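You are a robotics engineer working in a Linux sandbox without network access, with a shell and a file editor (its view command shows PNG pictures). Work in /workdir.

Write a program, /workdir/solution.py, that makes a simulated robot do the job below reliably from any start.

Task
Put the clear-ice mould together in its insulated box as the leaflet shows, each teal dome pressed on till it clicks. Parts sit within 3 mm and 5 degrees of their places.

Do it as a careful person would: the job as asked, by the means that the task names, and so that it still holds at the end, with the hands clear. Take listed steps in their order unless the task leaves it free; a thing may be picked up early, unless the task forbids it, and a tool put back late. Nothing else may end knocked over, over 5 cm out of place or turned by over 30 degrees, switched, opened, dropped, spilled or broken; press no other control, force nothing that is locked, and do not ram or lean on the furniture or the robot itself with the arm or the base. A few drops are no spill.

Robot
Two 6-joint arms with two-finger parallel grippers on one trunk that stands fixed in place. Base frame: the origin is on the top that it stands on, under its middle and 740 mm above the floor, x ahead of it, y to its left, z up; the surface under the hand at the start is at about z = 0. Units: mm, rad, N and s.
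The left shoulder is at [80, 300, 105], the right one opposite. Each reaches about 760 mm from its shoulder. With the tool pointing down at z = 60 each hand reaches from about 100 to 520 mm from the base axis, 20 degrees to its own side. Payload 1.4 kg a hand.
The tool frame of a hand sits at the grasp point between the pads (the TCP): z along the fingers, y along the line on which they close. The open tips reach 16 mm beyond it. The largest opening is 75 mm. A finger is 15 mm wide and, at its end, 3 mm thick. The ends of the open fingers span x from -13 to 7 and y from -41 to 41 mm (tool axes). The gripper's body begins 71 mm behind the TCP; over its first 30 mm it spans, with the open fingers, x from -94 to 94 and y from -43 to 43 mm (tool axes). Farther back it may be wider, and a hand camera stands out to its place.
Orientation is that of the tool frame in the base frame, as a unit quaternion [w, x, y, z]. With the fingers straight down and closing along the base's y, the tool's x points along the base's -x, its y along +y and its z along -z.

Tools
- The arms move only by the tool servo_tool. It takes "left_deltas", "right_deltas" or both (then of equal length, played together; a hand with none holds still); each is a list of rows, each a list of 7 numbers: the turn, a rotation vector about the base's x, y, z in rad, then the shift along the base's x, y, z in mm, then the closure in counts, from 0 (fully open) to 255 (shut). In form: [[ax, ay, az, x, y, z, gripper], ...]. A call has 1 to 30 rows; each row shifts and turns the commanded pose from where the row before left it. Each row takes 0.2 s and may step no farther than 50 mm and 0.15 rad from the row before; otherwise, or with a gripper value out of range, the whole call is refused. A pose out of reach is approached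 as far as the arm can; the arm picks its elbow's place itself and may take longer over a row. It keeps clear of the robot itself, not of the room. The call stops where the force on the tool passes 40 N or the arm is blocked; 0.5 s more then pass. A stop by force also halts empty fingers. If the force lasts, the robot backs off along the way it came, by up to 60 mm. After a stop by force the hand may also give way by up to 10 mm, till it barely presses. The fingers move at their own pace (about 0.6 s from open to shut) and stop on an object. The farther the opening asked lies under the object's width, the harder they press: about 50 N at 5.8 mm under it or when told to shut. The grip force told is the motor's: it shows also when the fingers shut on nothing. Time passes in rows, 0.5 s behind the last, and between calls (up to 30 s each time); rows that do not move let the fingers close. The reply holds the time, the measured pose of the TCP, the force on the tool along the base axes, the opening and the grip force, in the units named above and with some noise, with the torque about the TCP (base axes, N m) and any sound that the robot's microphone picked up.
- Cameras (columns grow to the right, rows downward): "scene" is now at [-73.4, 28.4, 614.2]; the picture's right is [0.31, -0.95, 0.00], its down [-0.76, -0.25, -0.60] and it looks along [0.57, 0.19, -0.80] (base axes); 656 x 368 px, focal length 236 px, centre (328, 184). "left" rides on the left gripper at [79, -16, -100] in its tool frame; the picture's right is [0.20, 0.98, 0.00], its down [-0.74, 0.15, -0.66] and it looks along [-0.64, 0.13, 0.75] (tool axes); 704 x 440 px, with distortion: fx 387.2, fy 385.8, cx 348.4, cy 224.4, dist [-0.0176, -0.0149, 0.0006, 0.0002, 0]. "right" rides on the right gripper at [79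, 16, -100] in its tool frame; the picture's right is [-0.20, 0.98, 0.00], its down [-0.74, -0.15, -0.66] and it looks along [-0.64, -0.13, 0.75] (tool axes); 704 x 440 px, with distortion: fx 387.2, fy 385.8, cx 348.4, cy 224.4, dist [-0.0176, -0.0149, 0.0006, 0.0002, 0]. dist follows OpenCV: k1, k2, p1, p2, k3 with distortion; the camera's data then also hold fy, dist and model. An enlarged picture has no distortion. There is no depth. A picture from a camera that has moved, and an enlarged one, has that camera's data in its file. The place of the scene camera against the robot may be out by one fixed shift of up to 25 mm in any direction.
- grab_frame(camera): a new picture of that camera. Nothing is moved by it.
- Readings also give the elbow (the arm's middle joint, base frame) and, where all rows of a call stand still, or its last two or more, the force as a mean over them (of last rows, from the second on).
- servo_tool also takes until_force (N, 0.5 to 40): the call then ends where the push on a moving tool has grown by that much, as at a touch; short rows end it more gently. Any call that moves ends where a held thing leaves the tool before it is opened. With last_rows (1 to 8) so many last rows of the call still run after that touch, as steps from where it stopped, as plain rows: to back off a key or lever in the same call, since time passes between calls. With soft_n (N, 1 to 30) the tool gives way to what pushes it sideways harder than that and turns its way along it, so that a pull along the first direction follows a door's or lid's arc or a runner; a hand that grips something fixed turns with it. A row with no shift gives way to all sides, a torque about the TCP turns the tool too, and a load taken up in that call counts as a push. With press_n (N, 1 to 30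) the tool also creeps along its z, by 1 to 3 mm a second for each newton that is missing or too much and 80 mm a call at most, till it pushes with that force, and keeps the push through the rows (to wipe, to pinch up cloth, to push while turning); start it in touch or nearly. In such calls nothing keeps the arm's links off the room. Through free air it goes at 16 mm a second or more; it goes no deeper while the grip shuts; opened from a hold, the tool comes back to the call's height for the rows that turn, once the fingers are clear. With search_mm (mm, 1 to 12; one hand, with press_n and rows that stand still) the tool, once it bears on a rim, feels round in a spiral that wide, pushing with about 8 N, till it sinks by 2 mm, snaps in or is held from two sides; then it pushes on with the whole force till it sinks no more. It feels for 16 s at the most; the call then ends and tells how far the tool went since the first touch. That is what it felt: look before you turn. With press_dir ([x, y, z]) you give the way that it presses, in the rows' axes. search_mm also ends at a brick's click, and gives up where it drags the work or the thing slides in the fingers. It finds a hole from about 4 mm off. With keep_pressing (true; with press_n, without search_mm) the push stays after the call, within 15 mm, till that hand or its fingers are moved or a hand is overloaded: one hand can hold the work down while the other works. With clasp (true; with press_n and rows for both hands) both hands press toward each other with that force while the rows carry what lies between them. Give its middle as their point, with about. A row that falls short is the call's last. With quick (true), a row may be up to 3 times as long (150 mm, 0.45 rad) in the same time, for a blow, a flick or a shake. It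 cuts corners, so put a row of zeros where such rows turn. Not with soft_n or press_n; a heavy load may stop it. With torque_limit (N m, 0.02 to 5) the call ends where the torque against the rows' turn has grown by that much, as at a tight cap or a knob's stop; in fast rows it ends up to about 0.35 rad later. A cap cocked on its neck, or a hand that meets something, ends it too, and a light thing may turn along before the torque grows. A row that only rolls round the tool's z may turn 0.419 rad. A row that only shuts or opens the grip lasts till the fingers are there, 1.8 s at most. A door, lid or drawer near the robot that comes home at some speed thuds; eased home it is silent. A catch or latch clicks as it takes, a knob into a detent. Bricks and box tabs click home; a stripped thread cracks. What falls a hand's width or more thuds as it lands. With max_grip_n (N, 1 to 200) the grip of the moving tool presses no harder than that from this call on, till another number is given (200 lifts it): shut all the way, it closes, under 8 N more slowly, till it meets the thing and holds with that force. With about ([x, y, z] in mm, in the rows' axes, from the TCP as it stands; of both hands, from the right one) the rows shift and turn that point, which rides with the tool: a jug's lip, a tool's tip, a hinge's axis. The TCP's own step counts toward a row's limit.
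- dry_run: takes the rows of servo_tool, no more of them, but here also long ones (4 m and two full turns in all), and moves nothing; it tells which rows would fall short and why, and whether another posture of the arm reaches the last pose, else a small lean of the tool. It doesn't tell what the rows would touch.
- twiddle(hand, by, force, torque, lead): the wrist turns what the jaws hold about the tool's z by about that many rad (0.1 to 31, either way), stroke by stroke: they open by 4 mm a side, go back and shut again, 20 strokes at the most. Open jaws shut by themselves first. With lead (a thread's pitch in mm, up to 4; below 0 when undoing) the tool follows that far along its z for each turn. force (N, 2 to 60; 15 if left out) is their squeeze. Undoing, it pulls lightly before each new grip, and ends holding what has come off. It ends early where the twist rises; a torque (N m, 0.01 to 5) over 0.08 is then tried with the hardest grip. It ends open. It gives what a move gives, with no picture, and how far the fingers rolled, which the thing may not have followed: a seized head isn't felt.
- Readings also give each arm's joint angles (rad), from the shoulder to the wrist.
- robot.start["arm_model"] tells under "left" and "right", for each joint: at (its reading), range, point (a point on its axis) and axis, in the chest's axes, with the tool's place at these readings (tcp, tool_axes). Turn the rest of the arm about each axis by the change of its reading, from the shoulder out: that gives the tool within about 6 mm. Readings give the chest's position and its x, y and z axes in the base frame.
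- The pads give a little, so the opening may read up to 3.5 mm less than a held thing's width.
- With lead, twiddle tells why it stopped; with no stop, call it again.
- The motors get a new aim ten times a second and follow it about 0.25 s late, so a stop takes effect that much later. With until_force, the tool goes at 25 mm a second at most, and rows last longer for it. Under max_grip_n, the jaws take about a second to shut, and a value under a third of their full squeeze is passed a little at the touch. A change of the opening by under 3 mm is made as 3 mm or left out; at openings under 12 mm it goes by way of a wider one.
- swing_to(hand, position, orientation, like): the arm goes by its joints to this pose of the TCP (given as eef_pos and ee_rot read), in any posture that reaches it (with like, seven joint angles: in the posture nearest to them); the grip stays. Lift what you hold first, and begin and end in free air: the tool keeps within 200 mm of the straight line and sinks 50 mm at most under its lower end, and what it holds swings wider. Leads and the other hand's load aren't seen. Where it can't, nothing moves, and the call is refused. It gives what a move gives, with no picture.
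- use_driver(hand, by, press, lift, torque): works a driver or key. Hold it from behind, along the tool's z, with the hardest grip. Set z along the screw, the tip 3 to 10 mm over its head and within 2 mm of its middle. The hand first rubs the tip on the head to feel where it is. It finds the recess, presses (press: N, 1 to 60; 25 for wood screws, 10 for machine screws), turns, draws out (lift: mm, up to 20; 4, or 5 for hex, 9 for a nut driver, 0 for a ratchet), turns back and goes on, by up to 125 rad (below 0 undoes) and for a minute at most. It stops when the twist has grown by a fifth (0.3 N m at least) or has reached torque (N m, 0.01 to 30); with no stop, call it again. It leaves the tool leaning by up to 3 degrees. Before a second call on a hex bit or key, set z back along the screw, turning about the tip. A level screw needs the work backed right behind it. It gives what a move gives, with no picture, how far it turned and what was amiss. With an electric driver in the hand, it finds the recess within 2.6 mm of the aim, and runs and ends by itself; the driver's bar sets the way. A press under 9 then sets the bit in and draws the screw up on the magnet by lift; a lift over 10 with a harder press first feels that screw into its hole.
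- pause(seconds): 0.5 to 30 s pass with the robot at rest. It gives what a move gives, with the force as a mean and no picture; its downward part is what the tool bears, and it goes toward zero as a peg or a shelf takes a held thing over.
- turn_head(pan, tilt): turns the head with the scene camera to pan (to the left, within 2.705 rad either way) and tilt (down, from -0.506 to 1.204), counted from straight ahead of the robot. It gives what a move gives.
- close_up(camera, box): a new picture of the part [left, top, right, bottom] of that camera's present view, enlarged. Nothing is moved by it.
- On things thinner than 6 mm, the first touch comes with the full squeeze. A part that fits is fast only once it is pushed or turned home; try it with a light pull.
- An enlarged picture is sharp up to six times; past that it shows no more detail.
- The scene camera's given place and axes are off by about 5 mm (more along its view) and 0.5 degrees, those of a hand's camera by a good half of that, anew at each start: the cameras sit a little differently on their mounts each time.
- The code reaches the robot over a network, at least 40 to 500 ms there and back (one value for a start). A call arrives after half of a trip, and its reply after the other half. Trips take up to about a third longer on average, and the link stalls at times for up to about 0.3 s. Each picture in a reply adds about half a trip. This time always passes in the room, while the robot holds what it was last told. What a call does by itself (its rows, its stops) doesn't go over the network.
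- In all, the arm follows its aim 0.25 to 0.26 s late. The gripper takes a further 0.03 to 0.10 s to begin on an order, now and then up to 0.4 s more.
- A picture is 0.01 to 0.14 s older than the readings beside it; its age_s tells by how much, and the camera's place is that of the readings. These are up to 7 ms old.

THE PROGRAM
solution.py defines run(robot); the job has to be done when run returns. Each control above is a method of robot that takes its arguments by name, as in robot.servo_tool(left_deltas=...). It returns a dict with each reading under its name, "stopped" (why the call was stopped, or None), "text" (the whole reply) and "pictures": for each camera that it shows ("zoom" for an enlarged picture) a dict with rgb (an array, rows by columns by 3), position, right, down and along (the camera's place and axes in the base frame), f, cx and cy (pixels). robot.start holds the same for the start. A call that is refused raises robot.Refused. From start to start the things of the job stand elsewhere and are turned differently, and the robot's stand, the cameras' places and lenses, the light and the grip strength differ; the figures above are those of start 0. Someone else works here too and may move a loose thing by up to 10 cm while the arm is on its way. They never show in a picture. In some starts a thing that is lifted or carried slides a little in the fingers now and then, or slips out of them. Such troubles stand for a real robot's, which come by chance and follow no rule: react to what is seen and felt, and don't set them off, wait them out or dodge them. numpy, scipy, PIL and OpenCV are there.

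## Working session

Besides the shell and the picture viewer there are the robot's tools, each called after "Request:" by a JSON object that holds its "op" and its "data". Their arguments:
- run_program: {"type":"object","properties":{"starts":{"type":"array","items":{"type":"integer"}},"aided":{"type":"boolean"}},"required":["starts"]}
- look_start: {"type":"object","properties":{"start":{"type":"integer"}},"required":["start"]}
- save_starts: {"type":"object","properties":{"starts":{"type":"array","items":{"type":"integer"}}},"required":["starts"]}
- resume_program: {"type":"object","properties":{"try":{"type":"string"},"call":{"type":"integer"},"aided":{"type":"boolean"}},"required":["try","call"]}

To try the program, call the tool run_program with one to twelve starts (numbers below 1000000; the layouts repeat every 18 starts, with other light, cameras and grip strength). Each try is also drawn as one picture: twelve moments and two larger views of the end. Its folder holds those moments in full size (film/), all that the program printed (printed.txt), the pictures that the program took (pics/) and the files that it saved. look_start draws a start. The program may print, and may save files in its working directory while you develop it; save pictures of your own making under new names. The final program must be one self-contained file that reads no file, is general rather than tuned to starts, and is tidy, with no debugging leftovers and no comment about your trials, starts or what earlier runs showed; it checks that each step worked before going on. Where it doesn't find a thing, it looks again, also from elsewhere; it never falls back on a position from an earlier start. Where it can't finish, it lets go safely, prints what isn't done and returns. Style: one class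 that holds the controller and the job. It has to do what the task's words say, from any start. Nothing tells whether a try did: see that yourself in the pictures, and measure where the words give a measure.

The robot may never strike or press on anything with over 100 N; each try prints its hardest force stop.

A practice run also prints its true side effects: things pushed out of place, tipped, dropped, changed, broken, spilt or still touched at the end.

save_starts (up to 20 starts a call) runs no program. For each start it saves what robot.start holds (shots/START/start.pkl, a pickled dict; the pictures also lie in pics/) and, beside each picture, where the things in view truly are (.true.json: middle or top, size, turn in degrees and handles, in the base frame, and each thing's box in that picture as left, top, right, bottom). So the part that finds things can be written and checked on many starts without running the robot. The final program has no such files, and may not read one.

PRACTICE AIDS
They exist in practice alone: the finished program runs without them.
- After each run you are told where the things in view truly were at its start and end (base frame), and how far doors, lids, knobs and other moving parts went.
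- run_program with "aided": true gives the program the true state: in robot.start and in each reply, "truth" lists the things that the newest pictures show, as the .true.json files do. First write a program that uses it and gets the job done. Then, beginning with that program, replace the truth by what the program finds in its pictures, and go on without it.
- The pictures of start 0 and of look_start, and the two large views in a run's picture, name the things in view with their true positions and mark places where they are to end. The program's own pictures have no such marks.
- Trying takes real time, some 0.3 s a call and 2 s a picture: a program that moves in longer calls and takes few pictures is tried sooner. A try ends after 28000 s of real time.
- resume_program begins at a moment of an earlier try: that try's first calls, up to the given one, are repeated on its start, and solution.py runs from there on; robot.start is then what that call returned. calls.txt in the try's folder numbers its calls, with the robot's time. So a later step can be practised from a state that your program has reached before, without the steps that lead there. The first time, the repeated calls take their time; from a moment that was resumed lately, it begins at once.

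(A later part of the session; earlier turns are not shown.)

```bash
cd /workdir; wc -l src/*.py; cat src/e_job.py
```

```text
  192 src/a_kin.py
  196 src/b_shapes.py
  240 src/c_vision.py
   81 src/d_parts.py
  706 src/e_job.py
 1415 total


# ---------------------------------------------------------------- the controller and the job

# An arm's errors in the filter, and how large they may be.
OFFSET, PLAY, BACKLASH, SAG, BASE, TOOL, DRIFT, MOUNT = (slice(6 * i, 6 * i + 6) for i in range(8))
ARM_DOUBT = np.r_[[.02] * 6, [.0012] * 6, [.0015] * 6, 0, .005, .005, .02, .02, 0, [.01] * 3, [6] * 3, [.02] * 3, [3] * 3,
                  [.002] * 3, [.5] * 3, [.004] * 3, 1.7, 1.7, 3]
PICTURE_DOUBT = np.array([.0004, .0004, .0006, .08, .08, .2])
GRIP_DOUBT = np.array([.012, .03, .008, 1.2, .3, 1.2])
SLIDE_DOUBT = np.array([.004, .05, .003, 2, .1, 2])
DEAD_BAND = np.array([.0018, .0015, .002, .0018, .002, .0025])
LIFTS = [(0, 0), (.15, 0), (.3, 0), (.5, 0), (.75, 0), (0, .3), (.2, .25), (.4, .4), (0, .6), (.7, .5)]
PARKS = np.array([(1.05, -.35, .25, -.25, 0, 0), (.1, .3, -.3, -.2, 0, 0), (1.8, .3, -.3, -.2, 0, 0)])
ARM_BASES = [(*shoulder(hand)[:2], 0, *size) for hand in SIDE for size in ((38, 102, 3, 65), (0, 0, 63, 127))]
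PRESS = 32                  # the hardest push on a dome
DETOUR = 4                  # the cost of putting a part down on the way
MOVES = 36                  # the most that are tried in all


def level(T):
    """The frame at a pose's origin that has the base's axes, as seen from that pose."""
    return pose(T[:3, :3].T)


def on_table(body, across, turn):
    return np.array([.002, .002, turn * (not body.kind.round or lean(body.T) > .3), across, across, .3])


class MouldBuilder:
    def __init__(self, robot):
        self.robot, self.bodies, self.arms, self.cleared, self.setbacks, self.clicks = robot, [], {}, [], [], 0
        self.x, self.P = np.zeros(0), np.zeros((0, 0))
        self.scene = self.allot([.01] * 3 + [13] * 3)
        self.box = self.holder = self.overview = None
        for hand in SIDE:
            limits = (np.array(robot.start['arm_model'][hand]['range'])[[0, 1, 3, 4, 5, 6]].T - JOINT_ZERO) * JOINT_SIGN[hand]
            self.arms[hand] = Record(errors=self.allot(ARM_DOUBT), low=limits.min(0), high=limits.max(0), q=None, command=None,
                                     aim=None, opening=75, gap=75, load=None, parked=None, anchored=False)
            self.arms[hand].low[2] = -1.22
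            self.x[self.arms[hand].errors][BACKLASH] = -.002 * np.array([1, 0, 0, .5, 1, .7])
        self.read(robot.start)
        for hand, arm in self.arms.items():
            arm.command, arm.aim = forward(hand, arm.q)[0], arm.q

    # ------------------------------------------------------------ the filter

    def allot(self, doubt):
        n = len(self.x)
        self.x, self.P = np.r_[self.x, np.zeros(len(doubt))], np.pad(self.P, (0, len(doubt)))
        self.P[n:, n:] = np.diag(np.square(doubt))
        return slice(n, len(self.x))

    def add_body(self, kind):
        self.bodies.append(Record(kind=kind, T=None, hand=None, seat=None, index=self.allot(np.ones(6))))
        return self.bodies[-1]

    def loosen(self, body, doubt, frame=np.eye(4)):
        root = adjoint(frame) * doubt
        self.P[body.index, body.index] += root @ root.T

    def reset(self, body, T, doubt, frame=np.eye(4)):
        body.T, self.P[body.index], self.P[:, body.index] = T, 0, 0
        self.loosen(body, doubt, frame)

    def read(self, reply):
        """Takes in the readings. What an arm's model does not explain is forgotten as the arm moves on."""
        for hand, arm in self.arms.items():
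            q = (np.array(reply[hand + '_joint angles'])[[0, 1, 3, 4, 5, 6]] - JOINT_ZERO) * JOINT_SIGN[hand]
            T, points, axes = forward(hand, q)
            J = np.cross(axes, T[:3, 3] - points)
            q += np.linalg.solve(J @ J.T + 200 ** 2 * np.eye(6), J @ (reply[hand + '_eef_pos'] - T[:3, 3]))
            step = np.zeros(6) if arm.q is None else q - arm.q
            keep = np.ones(len(ARM_DOUBT))
            keep[PLAY] = np.exp(-np.maximum(np.abs(step) - .0008, 0) / .003)
            keep[DRIFT] = np.exp(-max(norm(step) - .003, 0) / .6)
            F, k = np.diag(keep), arm.errors
            F[PLAY, BACKLASH] = np.diag((1 - keep[PLAY]) * np.sign(step))
            self.x[k], self.P[k] = F @ self.x[k], F @ self.P[k]
            self.P[:, k] = self.P[:, k] @ F.T
            self.P[k, k] += np.diag((1 - keep ** 2) * ARM_DOUBT ** 2)
            arm.q, arm.gap, arm.force = q, reply[hand + '_finger_gap'], np.array(reply[hand + '_contact_force'])

    def tool_model(self, hand, q):
        """Where the tool truly is at these readings."""
        e = self.x[self.arms[hand].errors]
        T = forward(hand, q + e[OFFSET] + e[PLAY] + e[SAG] * gravity_load(*forward(hand, q)))[0]
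        return shift(shoulder(hand)) @ twist(e[BASE]) @ shift(-shoulder(hand)) @ T @ twist(e[TOOL] + e[DRIFT])

    def postures(self, hand, T):
        """The readings at which the tool truly has these poses."""
        aim = T
        for _ in range(4):
            aim = T @ inv(self.tool_model(hand, inverse(hand, aim))) @ aim
        return inverse(hand, aim)

    def tool(self, hand):
        return self.tool_model(hand, self.arms[hand].q)

    def where(self, body):
        return self.tool(body.hand) @ body.T if body.hand else body.T

    def tool_slopes(self, hand):
        """The tool's twist for a change in each of the filter's numbers."""
        arm, J = self.arms[hand], np.zeros((6, len(self.x)))
        T, points, axes = forward(hand, arm.q)
        own = J[:, arm.errors]
        own[:, OFFSET] = own[:, PLAY] = np.r_[axes.T, np.cross(points, axes).T]
        own[:, SAG] = own[:, OFFSET] * gravity_load(T, points, axes)
        own[:, BASE] = adjoint(shift(shoulder(hand)))
        own[:, TOOL] = own[:, DRIFT] = adjoint(self.tool(hand))
        return J

    def camera(self, pic):
        """The camera's true pose, and its twist for a change in each of the filter's numbers."""
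        if pic.camera == 'scene':
            e, J = self.x[self.scene], np.zeros((6, len(self.x)))
            T = shift(e[3:]) @ pic.told @ pose(rot(e[:3]))
            J[:, self.scene] = np.c_[adjoint(T)[:, :3], np.eye(6)[:, 3:]]
            return T, J
        k, J = self.arms[pic.camera].errors, self.tool_slopes(pic.camera)
        T = self.tool(pic.camera) @ camera_mount(pic.camera) @ twist(self.x[k][MOUNT])
        J[:, k][:, MOUNT] = adjoint(T)
        return T, J

    def cover(self, pic, body):
        """The solids that may hide a body, in the base frame."""
        solids = [s for other in self.bodies if other is not body and other.T is not None
                  and norm(self.where(other)[:3, 3] - self.where(body)[:3, 3]) < 300
                  for s in moved(self.where(other), other.kind.form.solids)]
        for hand, arm in self.arms.items():
            solids += moved(self.tool(hand), gripper_solids(arm.gap))
            if hand != pic.camera:
                solids += moved(self.tool(hand), [block((30, 110), (-40, 40), (-135, -88)), block((-85, 0), (-40, 40), (-200, -100))])
                centres = link_spheres(forward(hand, arm.q)[1])
                solids += [hull(np.concatenate([c + corners(*[(-32, 32)] * 3) for c in centres[[i, j]]])) for i, j in ((0, 3), (3, 7), (7, 8))]
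        if body.kind.foot and not body.hand and body.seat is None:
            solids += moved(body.T, [block((-130, 130), (-90, 90), (-6, 14.5))])
        return solids

    def track(self, pic, body, least=.52, trial=False):
        """Fits a body to a picture. Returns the fit if enough of the outline is there, and takes it in unless it is a trial."""
        camera, J = self.camera(pic)
        T = self.where(body)
        H = adjoint(inv(T)) @ ((self.tool_slopes(body.hand) if body.hand else 0) - J)
        if body.index:
            H[:, body.index] += np.eye(6)
        noise = adjoint(inv(T) @ pose(camera[:3, :3], T[:3, 3])) * PICTURE_DOUBT
        cover = moved(inv(camera), self.cover(pic, body)) if body.index else []
        fit = fit_outline(pic, body.kind.form, inv(camera) @ T, H @ self.P @ H.T + noise @ noise.T, cover)
        if fit is None or fit.share < least or fit.hits < 16 or fit.u @ fit.u > 30:
            return None
        gain = self.P @ H.T @ inv(fit.root).T
        if trial:
            fit.T = T @ twist(gain[body.index] @ fit.u)
            return fit
        self.x += gain @ fit.u
        self.P -= gain @ (np.eye(6) - fit.covariance) @ gain.T
        for other in self.bodies:
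            if other.T is not None:
                other.T = other.T @ twist(self.x[other.index])
            self.x[other.index] = 0
        return fit

    # ------------------------------------------------------------ looking

    def shoot(self, camera):
        return picture(camera, self.robot.grab_frame(camera=camera)['pictures'][camera])

    def enlarge(self, pic, *bodies, margin=15):
        """A new picture of the part of a camera's view that holds these bodies."""
        points = np.concatenate([apply(inv(self.camera(pic)[0]) @ self.where(b), extent(b.kind, margin)) for b in bodies])
        uv = np.clip(project(pic, points), 0, pic.size)
        half = pic.size / 2 * np.clip((np.ptp(uv, axis=0) / pic.size).max(), 1 / 6, 1)
        middle = np.clip((uv.min(0) + uv.max(0)) / 2, half, pic.size - half)
        reply = self.robot.close_up(camera=pic.camera, box=[int(v) for v in np.r_[middle - half, middle + half]])
        return picture(pic.camera, reply['pictures']['zoom'])

    def look(self, camera, *bodies, least=.52):
        """Tracks the bodies in one new picture, and tells whether the last of them was seen."""
        pic = self.enlarge(self.overview, *bodies) if camera == 'scene' else self.shoot(camera)
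        return [self.track(pic, body, least) for body in bodies][-1] is not None

    def calibrate_camera(self, pic):
        self.track(pic, Record(kind=Record(form=finger_shape(75)), T=np.eye(4), hand=pic.camera, index=None), least=.4)

    def loose(self, kind):
        return [b for b in self.bodies if b.kind is kind and b.seat is None and b.T is not None and not b.hand]

    def missing(self, kind):
        return kind.count - sum(b.kind is kind and b.T is not None for b in self.bodies)

    def guesses(self, pic, kind):
        if kind is not LONG:
            return blobs(pic, self.camera(pic)[0], kind, 7)
        shorts = [b.T for b in self.loose(SHORT)]
        if len(shorts) < 2:
            return []
        way = shorts[1][:3, 3] - shorts[0][:3, 3]
        self.holder = pose(spin(Z, np.arctan2(way[1], way[0])), shorts[0][:3, 3] + way / 2)
        away = np.sign(self.holder[:3, 1] @ (self.holder[:3, 3] - self.box.T[:3, 3]))
        return [self.holder @ shift(row * away * 36.2 * Y) for row in (1, 2, -1, -2)]

    def suppose(self, body, T):
        body.T = T
        self.reset(body, T, on_table(body, *body.kind.sought), level(T) @ shift(body.kind.middle * (T[:3, 2] - Z)))

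    def search(self, pic, kind):
        """Looks in a picture for the things of a kind that are not known yet, standing or fallen over."""
        eye = self.camera(pic)[0][:3, 3]
        for T in self.guesses(pic, kind):
            others = [b for b in self.bodies if b.T is not None and not b.hand and (b.kind is kind or b.kind is BOX)]
            known = any(outside(apply(inv(b.T), T[:3, 3]), *b.kind.footprint) < (22 if b.kind is SHORT else 8) for b in others)
            if known or not self.missing(kind):
                continue
            body = next((b for b in self.bodies if b.kind is kind and b.T is None), None) or self.add_body(kind)
            self.suppose(body, T)
            near, fits = self.enlarge(pic, body, margin=25), []
            for rest in [np.eye(4)] + kind.fallen:
                lower = kind.middle - apply(rest, kind.middle * Z)[2]
                self.suppose(body, shift((T[:3, 3] - eye) * (1, 1, 0) * lower / eye[2]) @ T @ rest)
                fits += filter(None, [self.track(near, body, .45, trial=True)])
                if fits and fits[0].share > .9:
                    break
            if fits:
                self.suppose(body, max(fits, key=lambda fit: fit.hits * fit.share ** 2).T)
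            fit = fits and self.track(near, body, kind.least, trial=True)
            if fit and fit.hits > .5 * len(trace(near, kind.form, inv(self.camera(near)[0]) @ body.T, []).uv) * kind.least:
                self.track(near, body)
            else:
                body.T = None

    def find(self, *kinds):
        """Looks for all things of these kinds: from the head, from the head with the arms elsewhere, then with the hands."""
        for posture in range(len(PARKS)):
            if any(map(self.missing, kinds)):
                self.park(*SIDE, posture=posture)
                self.overview = self.shoot('scene')
                for kind in filter(self.missing, kinds):
                    self.search(self.overview, kind)
        for x, y in ((420, 300), (260, 0), (260, 500), (420, 620), (540, 0), (420, -300), (200, -200)):
            hand = 'left' if y > 0 else 'right'
            if any(map(self.missing, kinds)) and self.view(hand, (x, y, 0), 380):
                pic = self.shoot(hand)
                for kind in filter(self.missing, kinds):
                    self.search(pic, kind)

    def view(self, hand, point, distance, roll=0.):
        """Brings a hand's camera to look at a point."""
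        mount = camera_mount(hand)
        R = tool_turn(np.arange(0, 2 * np.pi, .2)[:, None], np.radians(np.arange(-30, 30, 6))).reshape(-1, 3, 3)
        self.park(other_hand(hand))
        q = self.postures(hand, pose(R, point - R @ apply(mount, distance * unit((0, -.25, 1)))))
        cost = self.strain(hand, q) + 3 * self.crowding(hand, q, self.obstacles(), 75, 30) + (q[:, 5] - roll) ** 2 / 2
        return cost.min() < 6 and self.travel(hand, q[cost.argmin()], 75)

    # ------------------------------------------------------------ room to move

    def obstacles(self, without=None, more=()):
        """What stands on the table, as upright blocks."""
        rows = [(0, 0, 0, 0, 0, 40, 700)]                                                       # the head's mast
        if self.box:
            rows.append((self.box.T[0, 3] + 220, self.box.T[1, 3], 0, 110, 150, 0, 300))       # the leaflet behind the box
        placed = [(b.kind, b.T) for b in self.bodies if b.T is not None and not b.hand and b is not without]
        for kind, T in placed + list(more):
            rows += [(*apply(T, (x, y, 0))[:2], heading(T), a, b, r, T[2, 3] + top) for x, y, a, b, r, top in kind.bulk]
        return np.array(rows)

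    def crowding(self, hand, q, obstacles, gap, wary=0., load=None):
        """How near these postures come to anything: 1 at a touch, and falling off with the clearance."""
        spheres = hand_spheres(hand, gap)
        if load:
            points = apply(load.T, extent(load.kind, 0))
            spheres = np.r_[spheres, np.c_[points, np.tile((2, 4), (len(points), 1))]]
< truncated lines 282-425 >
...     if norm(miss[:, :2].mean(0)) > 4.5 and n < 2:
                self.glide(hand, goal, 4)
                continue
            _, pivots, axes = forward(hand, arm.q)
            J = np.cross(axes[3:], at[:, None] - pivots[3:])[..., :2].transpose(0, 2, 1).reshape(-1, 3)
            wrist = np.linalg.solve(J.T @ J + 15 ** 2 * np.eye(3), J.T @ miss[:, :2].ravel())
            self.send(hand, [raised(hand, arm.q, .8 * rise) + np.r_[0, 0, 0, .9 * wrist]])
        return False

    def grip(self, hand, opening, **options):
        self.arms[hand].opening = opening
        self.send(hand, [self.arms[hand].q] * (6 if opening == 0 else 3), **options)

    # ------------------------------------------------------------ handling a part

    def take_hold(self, hand, part, hold):
        """Goes to a part by sight and closes the fingers on it. Tells whether they hold it."""
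        kind, arm = part.kind, self.arms[hand]
        opening = kind.release if self.in_box(part.T) else kind.opening
        self.park(other_hand(hand))
        if not self.travel(hand, self.postures(hand, backed(part.T @ hold, 70, kind.foot)), opening):
            return False
        for back, least in ((28, .5), (0, .4)):
            self.loosen(part, on_table(part, 3, .06 if kind.round else .015), level(part.T))
            if not self.look(hand, part, least=least):
                self.glide(hand, backed(part.T @ hold, 70, kind.foot))
                return False
            if back == 0:
                self.line_up(hand, backed(part.T @ hold, 28, kind.foot), [PAD], 2.5)
            self.glide(hand, backed(part.T @ hold, back, kind.foot), 8)
        self.line_up(hand, part.T @ hold, [PAD] if kind.round else [PAD - 30 * X, PAD + 30 * X], .8, 4)
        miss = inv(self.tool(hand) @ shift(PAD)) @ part.T @ hold @ shift(PAD)
        if norm(miss[:3, 3]) < 7:
            self.grip(hand, 0, max_grip_n=kind.squeeze)
        if not kind.width - 3.8 < arm.gap < kind.width + 2:
            self.grip(hand, opening)
            self.glide(hand, backed(self.tool(hand), 70, kind.foot))
            return False
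        if kind.holes or kind.round and not self.in_box(part.T):
            self.cleared += [apply(part.T, (x, 0, 0)) * (1, 1, 0) for x in kind.holes or [0]]
        T = shift(PAD) @ pose(spin(Y, rotvec(miss)[1]), miss[:3, 3] * (1, 0, 1)) @ shift(-PAD) @ inv(hold)
        part.hand, arm.load = hand, part
        self.reset(part, T, GRIP_DOUBT, inv(T) @ shift(PAD))
        return True

    def lift(self, hand):
        start = self.tool(hand)
        self.glide(hand, backed(start, 18, True), 6)
        self.glide(hand, backed(start, 70, self.arms[hand].load.kind.foot))

    def seat_pose(self, seat):
        """A seat's pose. Round parts stand upright in theirs."""
        T = seat.on.T @ seat.T
        return T if seat.on is self.box else pose(self.box.T[:3, :3], T[:3, 3])

    def marks(self, seat):
        """What a seat is sighted by: the box and the parts that carry the seat."""
        if seat.on is self.box:
            return [self.box] + [b for b in self.bodies if b.kind is LONG and b.seat and b.seat is not seat]
        return self.marks(seat.on.seat)[:1] + self.marks(seat.on.seat)[1:] * (seat.on.kind is not DECK) + [seat.on]

    def put(self, hand, part, seat, turn):
        """Brings the held part over its seat, lines it up by sight and lowers it. Tells whether it went home."""
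        kind, (gate, drop) = part.kind, seat.route[0]

        def aim(T, height=0):
            return self.tool_model(hand, raised(hand, self.postures(hand, self.seat_pose(seat) @ T @ turn @ inv(part.T)), height))

        if not self.travel(hand, self.postures(hand, backed(aim(gate, drop), 20))):
            return False
        for _ in range(3):
            self.loosen(part, SLIDE_DOUBT, inv(part.T) @ shift(PAD))
            for n in range(5):
                if not kind.round and n < 2:
                    self.look('scene', self.box, part)
                seen = self.look(hand, *self.marks(seat), part)
                if not seen:
                    self.loosen(part, 2 * SLIDE_DOUBT, inv(part.T) @ shift(PAD))
                elif self.line_up(hand, aim(gate, drop), self.keys(part), kind.slack) and n:
                    break
            if not seen:
                return False
            if self.lower(hand, part, seat.route, aim):
                return True
            self.glide(hand, aim(gate, drop + 8), 8)
            self.anchor(hand)
        return False

    def keys(self, part):
        """The ends of a held part's foot, in the tool's frame."""
        return apply(part.T, np.outer((-1, 1), X) * part.kind.footprint[0])

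    def lower(self, hand, part, route, aim):
        """Follows a part's route. It is sunk by the shoulder joint alone, which moves it straight down."""
        arm = self.arms[hand]
        for n, (T, drop) in enumerate(route):
            if n:
                self.glide(hand, aim(T, drop), 3)
            if n and drop:
                self.line_up(hand, aim(T, drop), self.keys(part), part.kind.slack, 4)
            for force in (0, 0, 0, 4, 8, None):
                above = self.where(part)[2, 3] - (aim(T) @ part.T)[2, 3]
                if above < (3.5 if force else 1.5) or force is None:
                    break
                self.send(hand, raised(hand, arm.q, -np.linspace(0, above + 1, int(above / 3) + 2)[1:]), -force * Z)
            if above > 4:
                return False
        return True

    def press(self, hand, clicks):
        """Presses a dome on, harder step by step, till one more click has been heard."""
        arm = self.arms[hand]
        start = arm.q
        for force in np.linspace(6, min(PRESS, hardest_press(hand, start)), 8):
            if self.send(hand, [raised(hand, start, -8)], -force * Z)['stopped'] or self.clicks > clicks:
                break
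        self.send(hand, [arm.q], -4 * Z)
        return self.clicks > clicks

    def let_go(self, hand):
        arm = self.arms[hand]
        part, arm.load = arm.load, None
        T, part.hand = self.where(part), None
        self.grip(hand, part.kind.release)
        self.reset(part, T, np.r_[.03, .03, .01, 2, 2, 2.5])
        start = self.tool(hand)
        self.glide(hand, backed(start, 24, part.kind.foot), 8)
        self.glide(hand, backed(start, 70, part.kind.foot))

    def seated(self, part, seat, hand=None):
        """Tells by sight whether a part sits in its seat. One that is not to be seen there has to be looked for."""
        part.seat, marks = seat, self.marks(seat)
        seen = [self.look(camera, *marks, part) for camera in (hand, 'scene') if camera]
        if not any(seen):
            self.park(*SIDE)
            seen = [self.look('scene', *marks, part)]
        for side in SIDE:
            if not any(seen) and self.view(side, part.T[:3, 3], 230):
                seen = [self.look(side, *marks, part)]
        off, (a, b, _) = inv(self.seat_pose(seat)) @ part.T, part.kind.footprint
        points = corners((-a, a), (-b, b), [part.kind.height / 2])
        if not any(seen):
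            part.T = None
        if not any(seen) or norm(np.abs(apply(off, points)) - np.abs(points)).max() > 3 or lean(off) > np.radians(5):
            part.seat = None
        return part.seat is not None

    # ------------------------------------------------------------ planning

    def ratings(self, kind, T, obstacles, route=None):
        return np.array([self.rate(hand, kind, T, obstacles, route) for hand in SIDE])

    def transfer(self, part, seat, take, put):
        """The best hand and hold to bring a part to a seat, from the ratings of both places."""
        both, turns = take.min(1) + put.min(1), part.kind.turns
        h, g = np.unravel_index(both.argmin(), both.shape)
        first, second = turns[take[h, :, g].argmin()], turns[put[h, :, g].argmin()]
        return Record(part=part, seat=seat, hand=list(SIDE)[h], cost=both[h, g], hold=first @ part.kind.grips[g], turn=second @ inv(first))

    def resting_place(self, kind, T):
        return Record(on=self.box, T=inv(self.box.T) @ T, route=[(level(T) @ shift(2 * kind.foot * Z) @ inv(level(T)), 12), (np.eye(4), 0)], final=False)

    def detour(self, part, take, put):
        """The best move to a place from which a part can go on to its seat: along its groove, or where the table is cleared."""
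        kind, obstacles, places, moves = part.kind, self.obstacles(part), [], []
        if kind is SHORT and not self.in_box(part.T):
            places = [part.T @ shift((inv(part.T) @ self.holder)[0, 3] * share * X) for share in (.4, 1, 2)[:1 if self.loose(SHORT)[1:] else 3]]
        if kind.round:
            spots = [p for p in self.cleared if all(norm(b.T[:2, 3] - p[:2]) > 70 for b in self.bodies if b.T is not None and b is not part)]
            places = [shift(p) @ rest for p in spots for rest in (kind.fallen if kind is VENT else [np.eye(4)])]
        for T in places:
            seat, again = self.resting_place(kind, T), self.ratings(kind, T, obstacles)
            move = self.transfer(part, seat, take, again)
            move.cost += self.transfer(part, seat, again, put).cost + DETOUR
            moves.append(move)
        return moves

    def plan(self, kind, seats):
        """Chooses the next move: the hardest seat first, and with it the part that leaves the best for the rest."""
        parts = self.loose(kind)
        stray = next((p for p in parts if self.in_box(p.T)), None)
        if stray:
            parts, seats = [stray], [min(seats, key=lambda s: norm((self.seat_pose(s) - stray.T)[:3, 3]))]
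        poses = [self.seat_pose(s) for s in seats]
        take = [self.ratings(kind, p.T, self.obstacles(p)) for p in parts]
        put = [self.ratings(kind, T, self.obstacles(stray), kind.route) for T in poses]
        last = [self.ratings(kind, T, self.obstacles(stray, [(kind, o) for o in poses if o is not T]), kind.route).min() for T in poses]
        first = int(np.argmax(np.minimum(last, 50) + [1e-3 * b.min() for b in put]))
        moves = {(i, j): self.transfer(p, s, take[i], put[j]) for i, p in enumerate(parts) for j, s in enumerate(seats)}
        shares = [(order[first], first, sum(min(moves[i, j].cost, 12) * (1 + .2 * (j == first)) for j, i in enumerate(order) if i < len(parts)))
                  for order in permutations(range(max(len(parts), len(seats))), len(seats)) if order[first] < len(parts)]
        ranked = [s[:2] for s in sorted(shares, key=lambda s: s[2])] + sorted(moves, key=lambda pair: moves[pair].cost)
        for i, j in dict.fromkeys(ranked):
            detours = self.detour(parts[i], take[i], put[j]) if moves[i, j].cost > DETOUR + 3 else []
            best = min([moves[i, j]] + detours, key=lambda move: move.cost)
            if np.isfinite(best.cost):
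                return best
        raise RuntimeError(f'no hand can bring a {kind.name} to its place')

    # ------------------------------------------------------------ the job

    def carry(self, move):
        """Makes one move. A part that does not go in is put back, and a hold that failed is rated worse from then on."""
        hand, part, seat, kind = move.hand, move.part, move.seat, move.part.kind
        origin = part.T
        if not self.take_hold(hand, part, move.hold):
            self.setbacks.append((hand, origin @ move.hold))
            for body in [part] + (self.loose(SHORT) + self.loose(LONG)) * (kind is LONG):
                body.T = None
            return
        origin, clicks = self.where(part), self.clicks
        if kind.foot and not seat.final:
            self.glide(hand, shift((self.seat_pose(seat) - origin)[:3, 3] + 2 * Z) @ self.tool(hand), 6)
            return self.let_go(hand)
        self.lift(hand)
        home = self.put(hand, part, seat, move.turn)
        if not home:
            self.put(hand, part, self.resting_place(kind, origin), np.eye(4))
        elif kind is DOME and seat.final:
            home = self.press(hand, clicks)
        self.let_go(hand)
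        if not home or seat.final and not self.seated(part, seat, hand):
            self.setbacks.append((hand, self.seat_pose(seat) @ move.turn @ move.hold))

    def empty_seats(self):
        """The steps that are still to be done, in their order, each with its empty seats."""
        steps = []
        for kind, carrier, places in STEPS:
            seats = [Record(on=b, T=T, route=kind.route, final=True) for b in self.bodies if b.kind is carrier and (b.seat or b is self.box)
                     for T in places if not any(p.seat and p.seat.on is b and np.allclose(p.seat.T, T) for p in self.bodies)]
            steps += [(kind, seats)] * bool(seats)
        return steps

    def survey(self):
        """Finds the box, calibrates both arms on it, and finds the parts."""
        for hand in SIDE:
            self.calibrate_camera(picture(hand, self.robot.start['pictures'][hand]))
        self.find(BOX)
        if self.missing(BOX):
            raise RuntimeError('the box was not found')
        self.box = self.loose(BOX)[0]
        for hand in ('right', 'left'):
            for roll in (-.7, .7):
                if self.view(hand, apply(self.box.T, (0, 0, 60)), 330, roll):
                    pic = self.shoot(hand)
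                    self.calibrate_camera(pic)
                    self.track(pic, self.box)
        self.find(SHORT, LONG, DECK, CUP, DOME, VENT)

    def inspect(self):
        """With the hands clear, checks what shows of the finished mould."""
        self.park(*SIDE)
        for part in [b for kind in (DOME, VENT) for b in self.bodies if b.kind is kind and b.seat]:
            self.loosen(part, np.r_[.02, .02, 0, 1.5, 1.5, 1.5])
            self.seated(part, part.seat)

    def assemble(self):
        for _ in range(MOVES):
            if not self.empty_seats():
                self.inspect()
            if not self.empty_seats():
                return
            kind, seats = self.empty_seats()[0]
            self.find(*[SHORT] * (kind is LONG), kind)
            if not self.loose(kind):
                raise RuntimeError(f'a {kind.name} was not found')
            move = self.plan(kind, seats)
            try:
                self.carry(move)
            except InterruptedError:
                move.part.T = move.part.hand = self.arms[move.hand].load = None
                self.glide(move.hand, backed(self.tool(move.hand), 60, True))
        raise RuntimeError('too many moves have failed')

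    def run(self):
        try:
            self.survey()
            self.assemble()
        except (RuntimeError, self.robot.Refused) as error:
            print(f'Stopped: {error}.')
        for kind, _, _ in STEPS:
            left = kind.count - sum(b.kind is kind and b.seat is not None for b in self.bodies)
            if left:
                print(f'Not in place: {left} x {kind.name}')
        self.park(*SIDE)


def run(robot):
    MouldBuilder(robot).run()
```

```bash
cd /workdir; cat src/a_kin.py src/b_shapes.py
```

```text
"""Puts the clear-ice mould together: long baffles, short baffles, deck, cups, domes and vents.

Every part is found in the pictures, and its edges are fitted to a model of its shape. One Kalman filter holds
the places of the parts together with the errors of the arms and the cameras. Units: mm, rad and N.
"""
from contextlib import suppress
from itertools import permutations
from types import SimpleNamespace as Record

import cv2
import numpy as np
from scipy import ndimage
from scipy.spatial import ConvexHull
from scipy.spatial.transform import Rotation

X, Y, Z = np.eye(3)


# ---------------------------------------------------------------- poses

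def rot(vector):
    vector = np.asarray(vector, float)
    angle, K = norm(vector)[..., None, None] / np.pi, np.cross(np.eye(3), vector[..., None, :])
    return np.eye(3) + np.sinc(angle) * K + np.sinc(angle / 2) ** 2 / 2 * K @ K


def spin(axis, angle):
    return rot(np.multiply.outer(angle, axis))


def rotvec(T):
    return Rotation.from_matrix(T[:3, :3]).as_rotvec()


def pose(R=np.eye(3), p=(0, 0, 0)):
    T = np.zeros(np.broadcast_shapes(np.shape(R)[:-2], np.shape(p)[:-1]) + (4, 4))
    T[..., :3, :3], T[..., :3, 3], T[..., 3, 3] = R, p, 1
    return T


def shift(p):
    return pose(p=p)


def twist(x):
    return pose(rot(x[:3]), x[3:])


def inv(T):
    return np.linalg.inv(T)


def apply(T, points):
    return np.asarray(points, float) @ np.swapaxes(T[..., :3, :3], -1, -2) + (T[..., None, :3, 3] if T.ndim > 2 else T[:3, 3])


def adjoint(T):
    R = T[:3, :3]
    return np.block([[R, np.zeros((3, 3))], [np.cross(T[:3, 3], R.T).T, R]])


def norm(v):
    return np.linalg.norm(v, axis=-1)


def unit(v):
    return np.asarray(v, float) / np.maximum(norm(v), 1e-9)[..., None]


def ortho(M):
    u, _, vt = np.linalg.svd(M)
    return u @ vt


def smooth(s):
    s = np.clip(s, 0, 1)
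    return s * s * (3 - 2 * s)


def heading(T):
    return np.arctan2(T[1, 0], T[0, 0])


def lean(T):
    return np.arccos(np.clip(T[2, 2], -1, 1))


# ---------------------------------------------------------------- the arms

DOWN = np.diag([-1., 1, -1])
SIDE = {'left': 1, 'right': -1}
JOINT_ZERO = np.array([0, 0, 1, 1, 1, 0]) * np.pi / 2
JOINT_SIGN = {'left': np.array([-1, 1, 1, 1, 1, 1]), 'right': np.array([1, 1, 1, 1, -1, -1])}
JOINT_AXES = np.array([Z, Y, Y, Y, X, Z])
LINKS = np.array([[20, 0, 105], [0, 0, 264], [245, 0, 60], [0, 0, -74], [0, 0, 0], [-44, 0, -166.3]])
PAD = np.array([0, 0, 11.])                                     # where the pads take hold, in the tool's frame
STIFFNESS = np.array([80e3, 80e3, 80e3, 10e3, 10e3, 10e3])      # N mm / rad
FRICTION = np.array([5.5, 6, 14, 12, 11, 9]) / 1000             # rad that a joint trails its command,
LOAD_FRICTION = np.array([0, 1.7, 0, 0, 0, 0]) / 1000           # and more for each N m that it bears
DROOP = np.array([0, -3, -3, 0, 0, 0]) / 1000


def other_hand(hand):
    return 'left' if hand == 'right' else 'right'


def camera_mount(hand):
    k = SIDE[hand]
    return pose(ortho([[.2026 * k, -.7384, -.6432], [.9793, .153 * k, .1328 * k], [0, -.6568, .7541]]), (78.7, -16.3 * k, -100))


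def shoulder(hand):
    return np.array([60., 300 * SIDE[hand], 0])


def forward(hand, q):
    """The tool's pose, and a point on each joint's axis and that axis, for one posture or many."""
    R, p, points, axes = np.eye(3), shoulder(hand) + np.zeros(q.shape[:-1] + (1,)), [], []
    for j in range(6):
        R = R @ spin(JOINT_AXES[j], q[..., j])
        points.append(p)
        axes.append(R @ JOINT_AXES[j])
        p = p + R @ LINKS[j]
    return pose(R @ DOWN, p), np.stack(points, -2), np.stack(axes, -2)


def inverse(hand, T):
    """The joint angles for one tool pose or many; the elbow is straight where it is out of reach."""
    R = T[..., :3, :3] @ DOWN
    wrist = T[..., :3, 3] - R @ LINKS[5] - shoulder(hand)
    pan = np.arctan2(wrist[..., 1], wrist[..., 0])
    M = spin(Z, -pan) @ R
    pitch = np.arctan2(M[..., 0, 2], M[..., 2, 2])
    out = norm(wrist[..., :2]) - LINKS[3, 2] * np.sin(pitch) - LINKS[0, 0]
    up = wrist[..., 2] - LINKS[3, 2] * np.cos(pitch) - LINKS[0, 2]
    upper, fore = norm(LINKS[1:3])
    bend = np.arccos(np.clip((out ** 2 + up ** 2 - upper ** 2 - fore ** 2) / (2 * upper * fore), -1, 1))
    lift = np.arctan2(out, up) - np.arctan2(fore * np.sin(bend), upper + fore * np.cos(bend))
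    elbow = bend - np.arctan2(LINKS[2, 0], LINKS[2, 2])
    return np.stack([pan, lift, elbow, pitch - lift - elbow, -np.arcsin(np.clip(M[..., 1, 2], -1, 1)),
                     np.arctan2(M[..., 1, 0], M[..., 1, 1])], -1)


def tool_turn(azimuth, tilt):
    """Fingers down, then tilted to point toward the azimuth; they close along a level line."""
    return spin(Z, azimuth) @ spin(Y, -np.asarray(tilt)) @ DOWN


def gravity_load(T, points, axes):
    """The torque of the arm's weight on each joint, in N m."""
    centres = np.concatenate([(points[..., 1:3, :] + points[..., 2:4, :]) / 2, points[..., 4:5, :], apply(T, [(0, 0, -110)])], -2)
    weights = np.triu(np.ones((6, 4)), -1) * [12, 10, 5, 9] / 1000
    levers = weights @ centres - weights.sum(1)[:, None] * points
    return (np.cross(levers, -Z) * axes).sum(-1)


def wrist_reach(hand, q):
    return ((forward(hand, q)[1][..., 4, :] - shoulder(hand)) * (spin(Z, q[..., 0]) @ X)).sum(-1)


def raised(hand, q, height):
    """The posture with the tool raised by the shoulder joint alone."""
    return q - np.multiply.outer(height / norm(forward(hand, q)[0][..., :2, 3] - forward(hand, q)[1][..., 1, :2]), np.eye(6)[1])


def yielding(hand, q, force):
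    """How far the joints' command has to lie beyond the posture for the pads to push with this force."""
    T, points, axes = forward(hand, q)
    return np.cross(axes, apply(T, [PAD]) - points) @ force / STIFFNESS


def hardest_press(hand, q):
    """The downward force from which on the command would lie so far off that the arm counts as blocked."""
    give = forward(hand, q + yielding(hand, q, -20 * Z))[0][..., :3, 3] - forward(hand, q)[0][..., :3, 3]
    return 20 * 130 / norm(give)


def hand_spheres(hand, gap):
    """The gripper as spheres: centre in the tool's frame, radius, and the clearance that it would like."""
    edges = [(5.7, 0, 16), (5.7, 2.6, 16), (-5.5, 0, 15.6), (-5.5, 2.6, 15.6), (5.8, 5, 2), (-18, 0, 1.4), (-18, 4, 1.4),
             (5.9, 0, -11.6), (5.9, 7.5, -11.6), (-30, 8, -16), (6.2, 12, -24), (6, 0, -30), (6, 18, -38), (-47, 0, -39), (-47, 20, -39)]
    fingers = [(x, k * (gap / 2 + y), z, .5, 2.5) for x, y, z in edges for k in (-1, 1)]
    roots = [(x, k * (gap / 2 + 18), -63, 17, 8) for x in (-6, -36, -66) for k in (-1, 1)]
    body = [(x, y, -96, 30, 12) for x in (-15, -70) for y in (-20, 20)] + [(-44, 0, -130, 42, 12), (-44, 0, -170, 46, 12)]
    camera = [(x, y * SIDE[hand], z, 10, 12) for x, z in ((90, -94), (101, -106), (68, -112), (38, -100)) for y in (-33, -16, 1)]
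    return np.array(fingers + roots + body + camera)


def link_spheres(points):
    """The centres of spheres of 42 mm along the upper arm (the first four), the forearm and the wrist."""
    return np.stack([points[..., j, :] * (1 - t) + points[..., j + 1, :] * t for j in (1, 2) for t in (.25, .5, .75, 1)]
                    + [points[..., 4, :]], -2)


# ---------------------------------------------------------------- shapes
# An edge is a point, its tangent and the normals of the two faces that meet there. A solid is a set of half-spaces.
# The tone tells whether a shape is stronger (1) or weaker (-1) in its colour than what lies behind it, or either (0).

def line(a, b, n1, n2, step=3.):
    d = np.subtract(b, a, dtype=float)
    n = max(1, int(norm(d) / step + .537))
    edges = np.tile([a, unit(d), unit(n1), unit(n2)], (n, 1, 1))
    edges[:, 0] += np.outer((np.arange(n) + .5) / n, d)
    return edges


def circle(n):
    return spin(Z, (np.arange(n) + .3) * 2 * np.pi / n) @ X


def ring(centre, r, n1, n2):
    out = circle(int(24 + r // 10 * 16))
    return np.stack([centre + r * out, np.cross(Z, out), unit(n1[0] * out + n1[1] * Z), unit(n2[0] * out + n2[1] * Z)], 1)


def prism(profile, axes, low, high, step=3.):
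    """The edges of a counter-clockwise profile in the first two axes, drawn out along the third."""
    basis = np.eye(3)[list(axes)]
    d = np.roll(profile, -1, 0) - profile
    normals, p, w = np.c_[d[:, 1], -d[:, 0]] @ basis[:2], profile @ basis[:2], basis[2]
    edges = []
    for i in range(len(p)):
        edges += [line(p[i] + h * w, p[(i + 1) % len(p)] + h * w, normals[i], n, step) for h, n in ((low, -w), (high, w))]
        if d[i - 1, 0] * d[i, 1] > d[i - 1, 1] * d[i, 0]:
            edges.append(line(p[i] + low * w, p[i] + high * w, normals[i - 1], normals[i], step))
    return np.concatenate(edges)


def hull(points):
    planes = ConvexHull(points).equations
    return planes[np.unique(planes.round(4), axis=0, return_index=True)[1]]


def corners(xs, ys, zs):
    return np.array([(x, y, z) for x in xs for y in ys for z in zs], float)


def block(xs, ys, zs):
    return hull(corners(xs, ys, zs))


def drum(*profile):
    return hull(np.concatenate([(r - .15) * circle(20) + z * Z for r, z in profile]))


def shape(colour, tone, edges, solids, lathe=np.zeros((0, 4))):
    tones = np.concatenate([np.full(len(e), t) for e, t in zip(edges, np.broadcast_to(tone, len(edges)))])
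    return Record(colour=colour, tones=tones, edges=np.concatenate(edges), solids=solids, lathe=lathe)


def turned_shape(colour, profile, solids):
    """A body of revolution, from its (radius, height) profile, which runs up the outside."""
    p = np.array(profile, float)
    d = np.diff(p, axis=0)
    normals = unit(np.c_[d[:, 1], -d[:, 0]])
    rings = [ring(p[i, 1] * Z, p[i, 0], normals[i - 1], normals[i])
             for i in range(1, len(d)) if d[i - 1, 0] * d[i, 1] > d[i - 1, 1] * d[i, 0]]
    lathe = [(*(p[i] + t * d[i]), *normals[i]) for i in range(len(d)) if normals[i, 0] > .1
             for t in np.arange(.8, norm(d[i]), 1.5) / norm(d[i])]
    return shape(colour, 1, rings, solids, np.array(lathe))


def box_shape(length=135.54, width=67.57, height=77.1, bevel=4.4, wall=17.74, rib=3.27, depth=7.73, top=70.6):
    rim, solids, guides = [], [], []
    for u, v, a, b in ((X, Y, length, width), (-X, Y, length, width), (Y, X, width, length), (-Y, X, width, length)):
        for inset, z, n in ((0, height - bevel, u), (bevel, height, Z)):
            rim.append(line(u * (a - inset) - v * (b - inset) + z * Z, u * (a - inset) + v * (b - inset) + z * Z, n, u + Z, 4))
        section = ((a, 0, 0), (a, 0, height - bevel), (a - bevel, bevel, height), (a - wall + bevel, bevel, height),
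                   (a - wall + .8, 0, height - bevel), (a - wall + .8, 0, 0))
        solids.append(hull([u * p + k * v * (b - q) + z * Z for k in (-1, 1) for p, q, z in section]))
    for i, j, _ in corners((-1, 1), (-1, 1), (0,)):
        rim.append(line((i * length, j * width, 8), (i * length, j * width, height - bevel - 2), i * X, j * Y, 4))
    section = np.array([(2.5, 15), (2.5 + rib, 15), (2.5 + rib, top), (1.44 + rib, top), (2.5, top - 3.9)])
    for end, row, k in corners((-1, 1), (-31, 31), (-1, 1)):
        ends = sorted((end * (length - wall - depth), end * (length - wall)))
        profile = (section * (k, 1) + (row, 0))[::int(k)]
        edges = prism(profile, (1, 2, 0), *ends, 2)
        guides.append(edges[edges[:, 0, 2] > 23])
        solids.append(hull([(x, *p) for p in profile for x in ends]))
    return shape('light', [-1] * len(rim) + [1] * len(guides), rim + guides, solids)


def baffle_shape(colour, tone, length, pitch, slotted_top, gap=2.55, bevel=1.4, mouth=1.5, depth=28.8):
    slot = [(gap + mouth, 56), (gap, 56 - mouth), (gap, 56 - depth)]
    slot += [(-x, z) for x, z in slot[::-1]]
    end = [(length - bevel, 0), (length, bevel), (length, 56 - bevel), (length - bevel, 56)]
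    profile = np.array(end + [(c + x, z) for c in (pitch, -pitch) for x, z in slot] + [(-x, z) for x, z in end[::-1]])
    spans = ((-length, -pitch - gap), (gap - pitch, pitch - gap), (pitch + gap, length))
    solids = [block((a + .2, b - .2), (-2, 2), (1, 55)) for a, b in spans]
    solids.append(block((-length, length), (-2, 2), (1, 56 - depth) if slotted_top else (depth, 55)))
    if not slotted_top:
        profile = (profile * (1, -1) + (0, 56))[::-1]
    return shape(colour, tone, [prism(profile, (0, 2, 1), -2, 2, 2.5)], solids)


def deck_shape(length=117., width=48.85, pitch=78.08, r=27.6, tab=15.5, inner=41.42, outer=45.57, top=26.):
    plate = prism(np.array([(-length, -width), (length, -width), (length, width), (-length, width)]), (0, 1, 2), 0, 6)
    holes = [ring(k * pitch * X + 6 * Z, r, (0, 1), (-1, 0)) for k in (-1, 0, 1)]
    sides = ((inner, outer), (-outer, -inner))
    tabs = [prism(np.array([(-tab, a), (tab, a), (tab, b), (-tab, b)]), (0, 1, 2), 6, top, 2) for a, b in sides]
    return shape('light', 0, [e[e[:, 0, 2] > 5.9] for e in (plate, *holes)] + [e[e[:, 0, 2] > 7] for e in tabs],
                 [block((-tab, tab), side, (6, top)) for side in sides] + [block((-length, length), (-width, width), (0, 6))])


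def cup_shape():
    bowl = [(15.6, 0), (21.45, 4), (26, 10), (30, 18.8), (30, 28)]
    return turned_shape('blue', [(0, 0), *bowl, (25.66, 28), (25.66, 32), (24.1, 32), (23, 24)], [drum(*bowl), drum((25.66, 28), (25.66, 32))])


def dome_shape():
    cap = [(29.9, 0), (29.9, 11), (27.7, 16), (23.9, 21), (18.3, 26), (9, 29.5)]
    return turned_shape('teal', [(0, 0), *cap, (9, 36), (5.15, 36), (4.8, 33)], [drum(*cap), drum((9, 29.5), (9, 36))])


def vent_shape():
    stem = [(2.6, 0), (3.7, 1.8), (3.7, 10.9)]
    return turned_shape('yellow', [(0, 0), *stem, (9, 10.9), (9, 25), (7.54, 25), (7.54, 16)], [drum((9, 10.9), (9, 25))])


FINGER_INNER = np.array([[4.93, 0, 15.69], [-5.49, 0, 15.6], [-18.05, 0, 1.42], [-46.85, 0, -39.28]])
FINGER_OUTER = np.array([[5.72, 2.59, 16.03], [5.85, 7.45, -11.62], [6.17, 12.2, -23.67], [6., 24.77, -53.23]])


def finger(gap, k, points):
    return (points + gap / 2 * Y) * (1, k, 1)


def finger_shape(gap):
    edges = []
    for k in (-1, 1):
        inner, outer = finger(gap, k, FINGER_INNER), finger(gap, k, FINGER_OUTER)
        edges += [line(.88 * a + .12 * b, .12 * a + .88 * b, -k * Y, np.cross(Y, b - a), norm(b - a) / 13) for a, b in zip(inner, inner[1:])]
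        edges += [line(.85 * a + .15 * b, .15 * a + .85 * b, X, (-.6, k, 0), norm(b - a) / 14) for a, b in zip(outer, outer[1:])]
    return shape('light', -1, edges, [])


def gripper_solids(gap):
    """What hides things of the gripper, a little on the large side, in the tool's frame."""
    tip = np.r_[FINGER_INNER[:3], FINGER_OUTER[:2], [[5.8, 0, -11.6], [-6, 3, 16], [-25, 6, -8]]]
    root = np.r_[FINGER_INNER[2:], FINGER_OUTER[1:], [[6, 0, -11.6], [6, 0, -64], [8, 34, -64], [-50, 20, -42], [-80, 0, -64], [-80, 30, -64]]]
    grow = corners((-.8, .8), (-.5, .8), (-.8, .8))
    solids = [hull(finger(gap, k, (points[:, None] + grow).reshape(-1, 3))) for k in (-1, 1) for points in (tip, root)]
    return solids + [block((-90, 10), (-48, 48), (-105, -60))]


def moved(T, solids):
    back = inv(T)
    return [planes @ back for planes in solids]


def hidden(points, eye, solids):
    out = np.zeros(len(points), bool)
    for planes in solids:
        a, b = points @ planes[:, :3].T + planes[:, 3], planes[:, :3] @ eye + planes[:, 3]
        with np.errstate(all='ignore'):
            t = a / (a - b)
        enter, leave = np.where((a > 0) & (b <= 0), t, 0).max(1), np.where((a <= 0) & (b > 0), t, 1).min(1)
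        out |= (enter < leave) & ~((a > 0) & (b > 0)).any(1)
    return out


def outline(form, eye, up):
    """The silhouette of a shape, and the creases round its bright top faces, as seen from the eye.
    The inner edges of a round body, which lie in front of the body itself, are marked, as they are often faint."""
    P, D, N1, N2 = form.edges.transpose(1, 0, 2)
    view = unit(eye - P)
    f1, f2 = (N1 * view).sum(1), (N2 * view).sum(1)
    crease = (f1 > 0) & (f2 > 0)
    first = np.where(crease, N1 @ up > N2 @ up, f1 > 0)[:, None]
    face, other = np.where(first, N1, N2), np.where(first, N2, N1)
    inward = np.cross(face, D)
    inward *= -np.sign((inward * other).sum(1))[:, None]
    top = face @ up > .6
    seen = np.where(crease, (form.tones >= 0) & top & ((face - other) @ up > .6) & ((face * view).sum(1) > .08),
                    np.maximum(f1, f2) > .03)
    tone = np.where(crease | top & (form.tones == 0), 1, form.tones)

    r, z, nr, nz = np.tile(form.lathe, (2, 1)).T
    cosine = (nr * r - nz * (eye[2] - z)) / (nr * norm(eye[:2]) + 1e-9)
    a = np.arctan2(eye[1], eye[0]) + np.repeat([1, -1], len(form.lathe)) * np.arccos(np.clip(cosine, -1, 1))
    Q, N = np.c_[r * np.cos(a), r * np.sin(a), z], np.c_[nr * np.cos(a), nr * np.sin(a), nz]
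    seen = np.r_[seen, np.abs(cosine) < .98]
    beside, inner = np.r_[P + .3 * (N1 + N2), Q + .6 * N], np.zeros(len(seen), bool)
    seen[seen] = ~hidden(beside[seen], eye, form.solids)
    if len(Q):
        inner[seen] = hidden(3 * beside[seen] - 2 * eye, eye, form.solids)
    return Record(points=np.r_[P, Q], along=np.r_[D, unit(np.cross(N, eye - Q))], inward=np.r_[inward, -N], seen=seen, inner=inner,
                  crease=np.r_[crease, np.zeros(len(Q), bool)], tone=np.r_[tone, np.ones(len(Q))])
```

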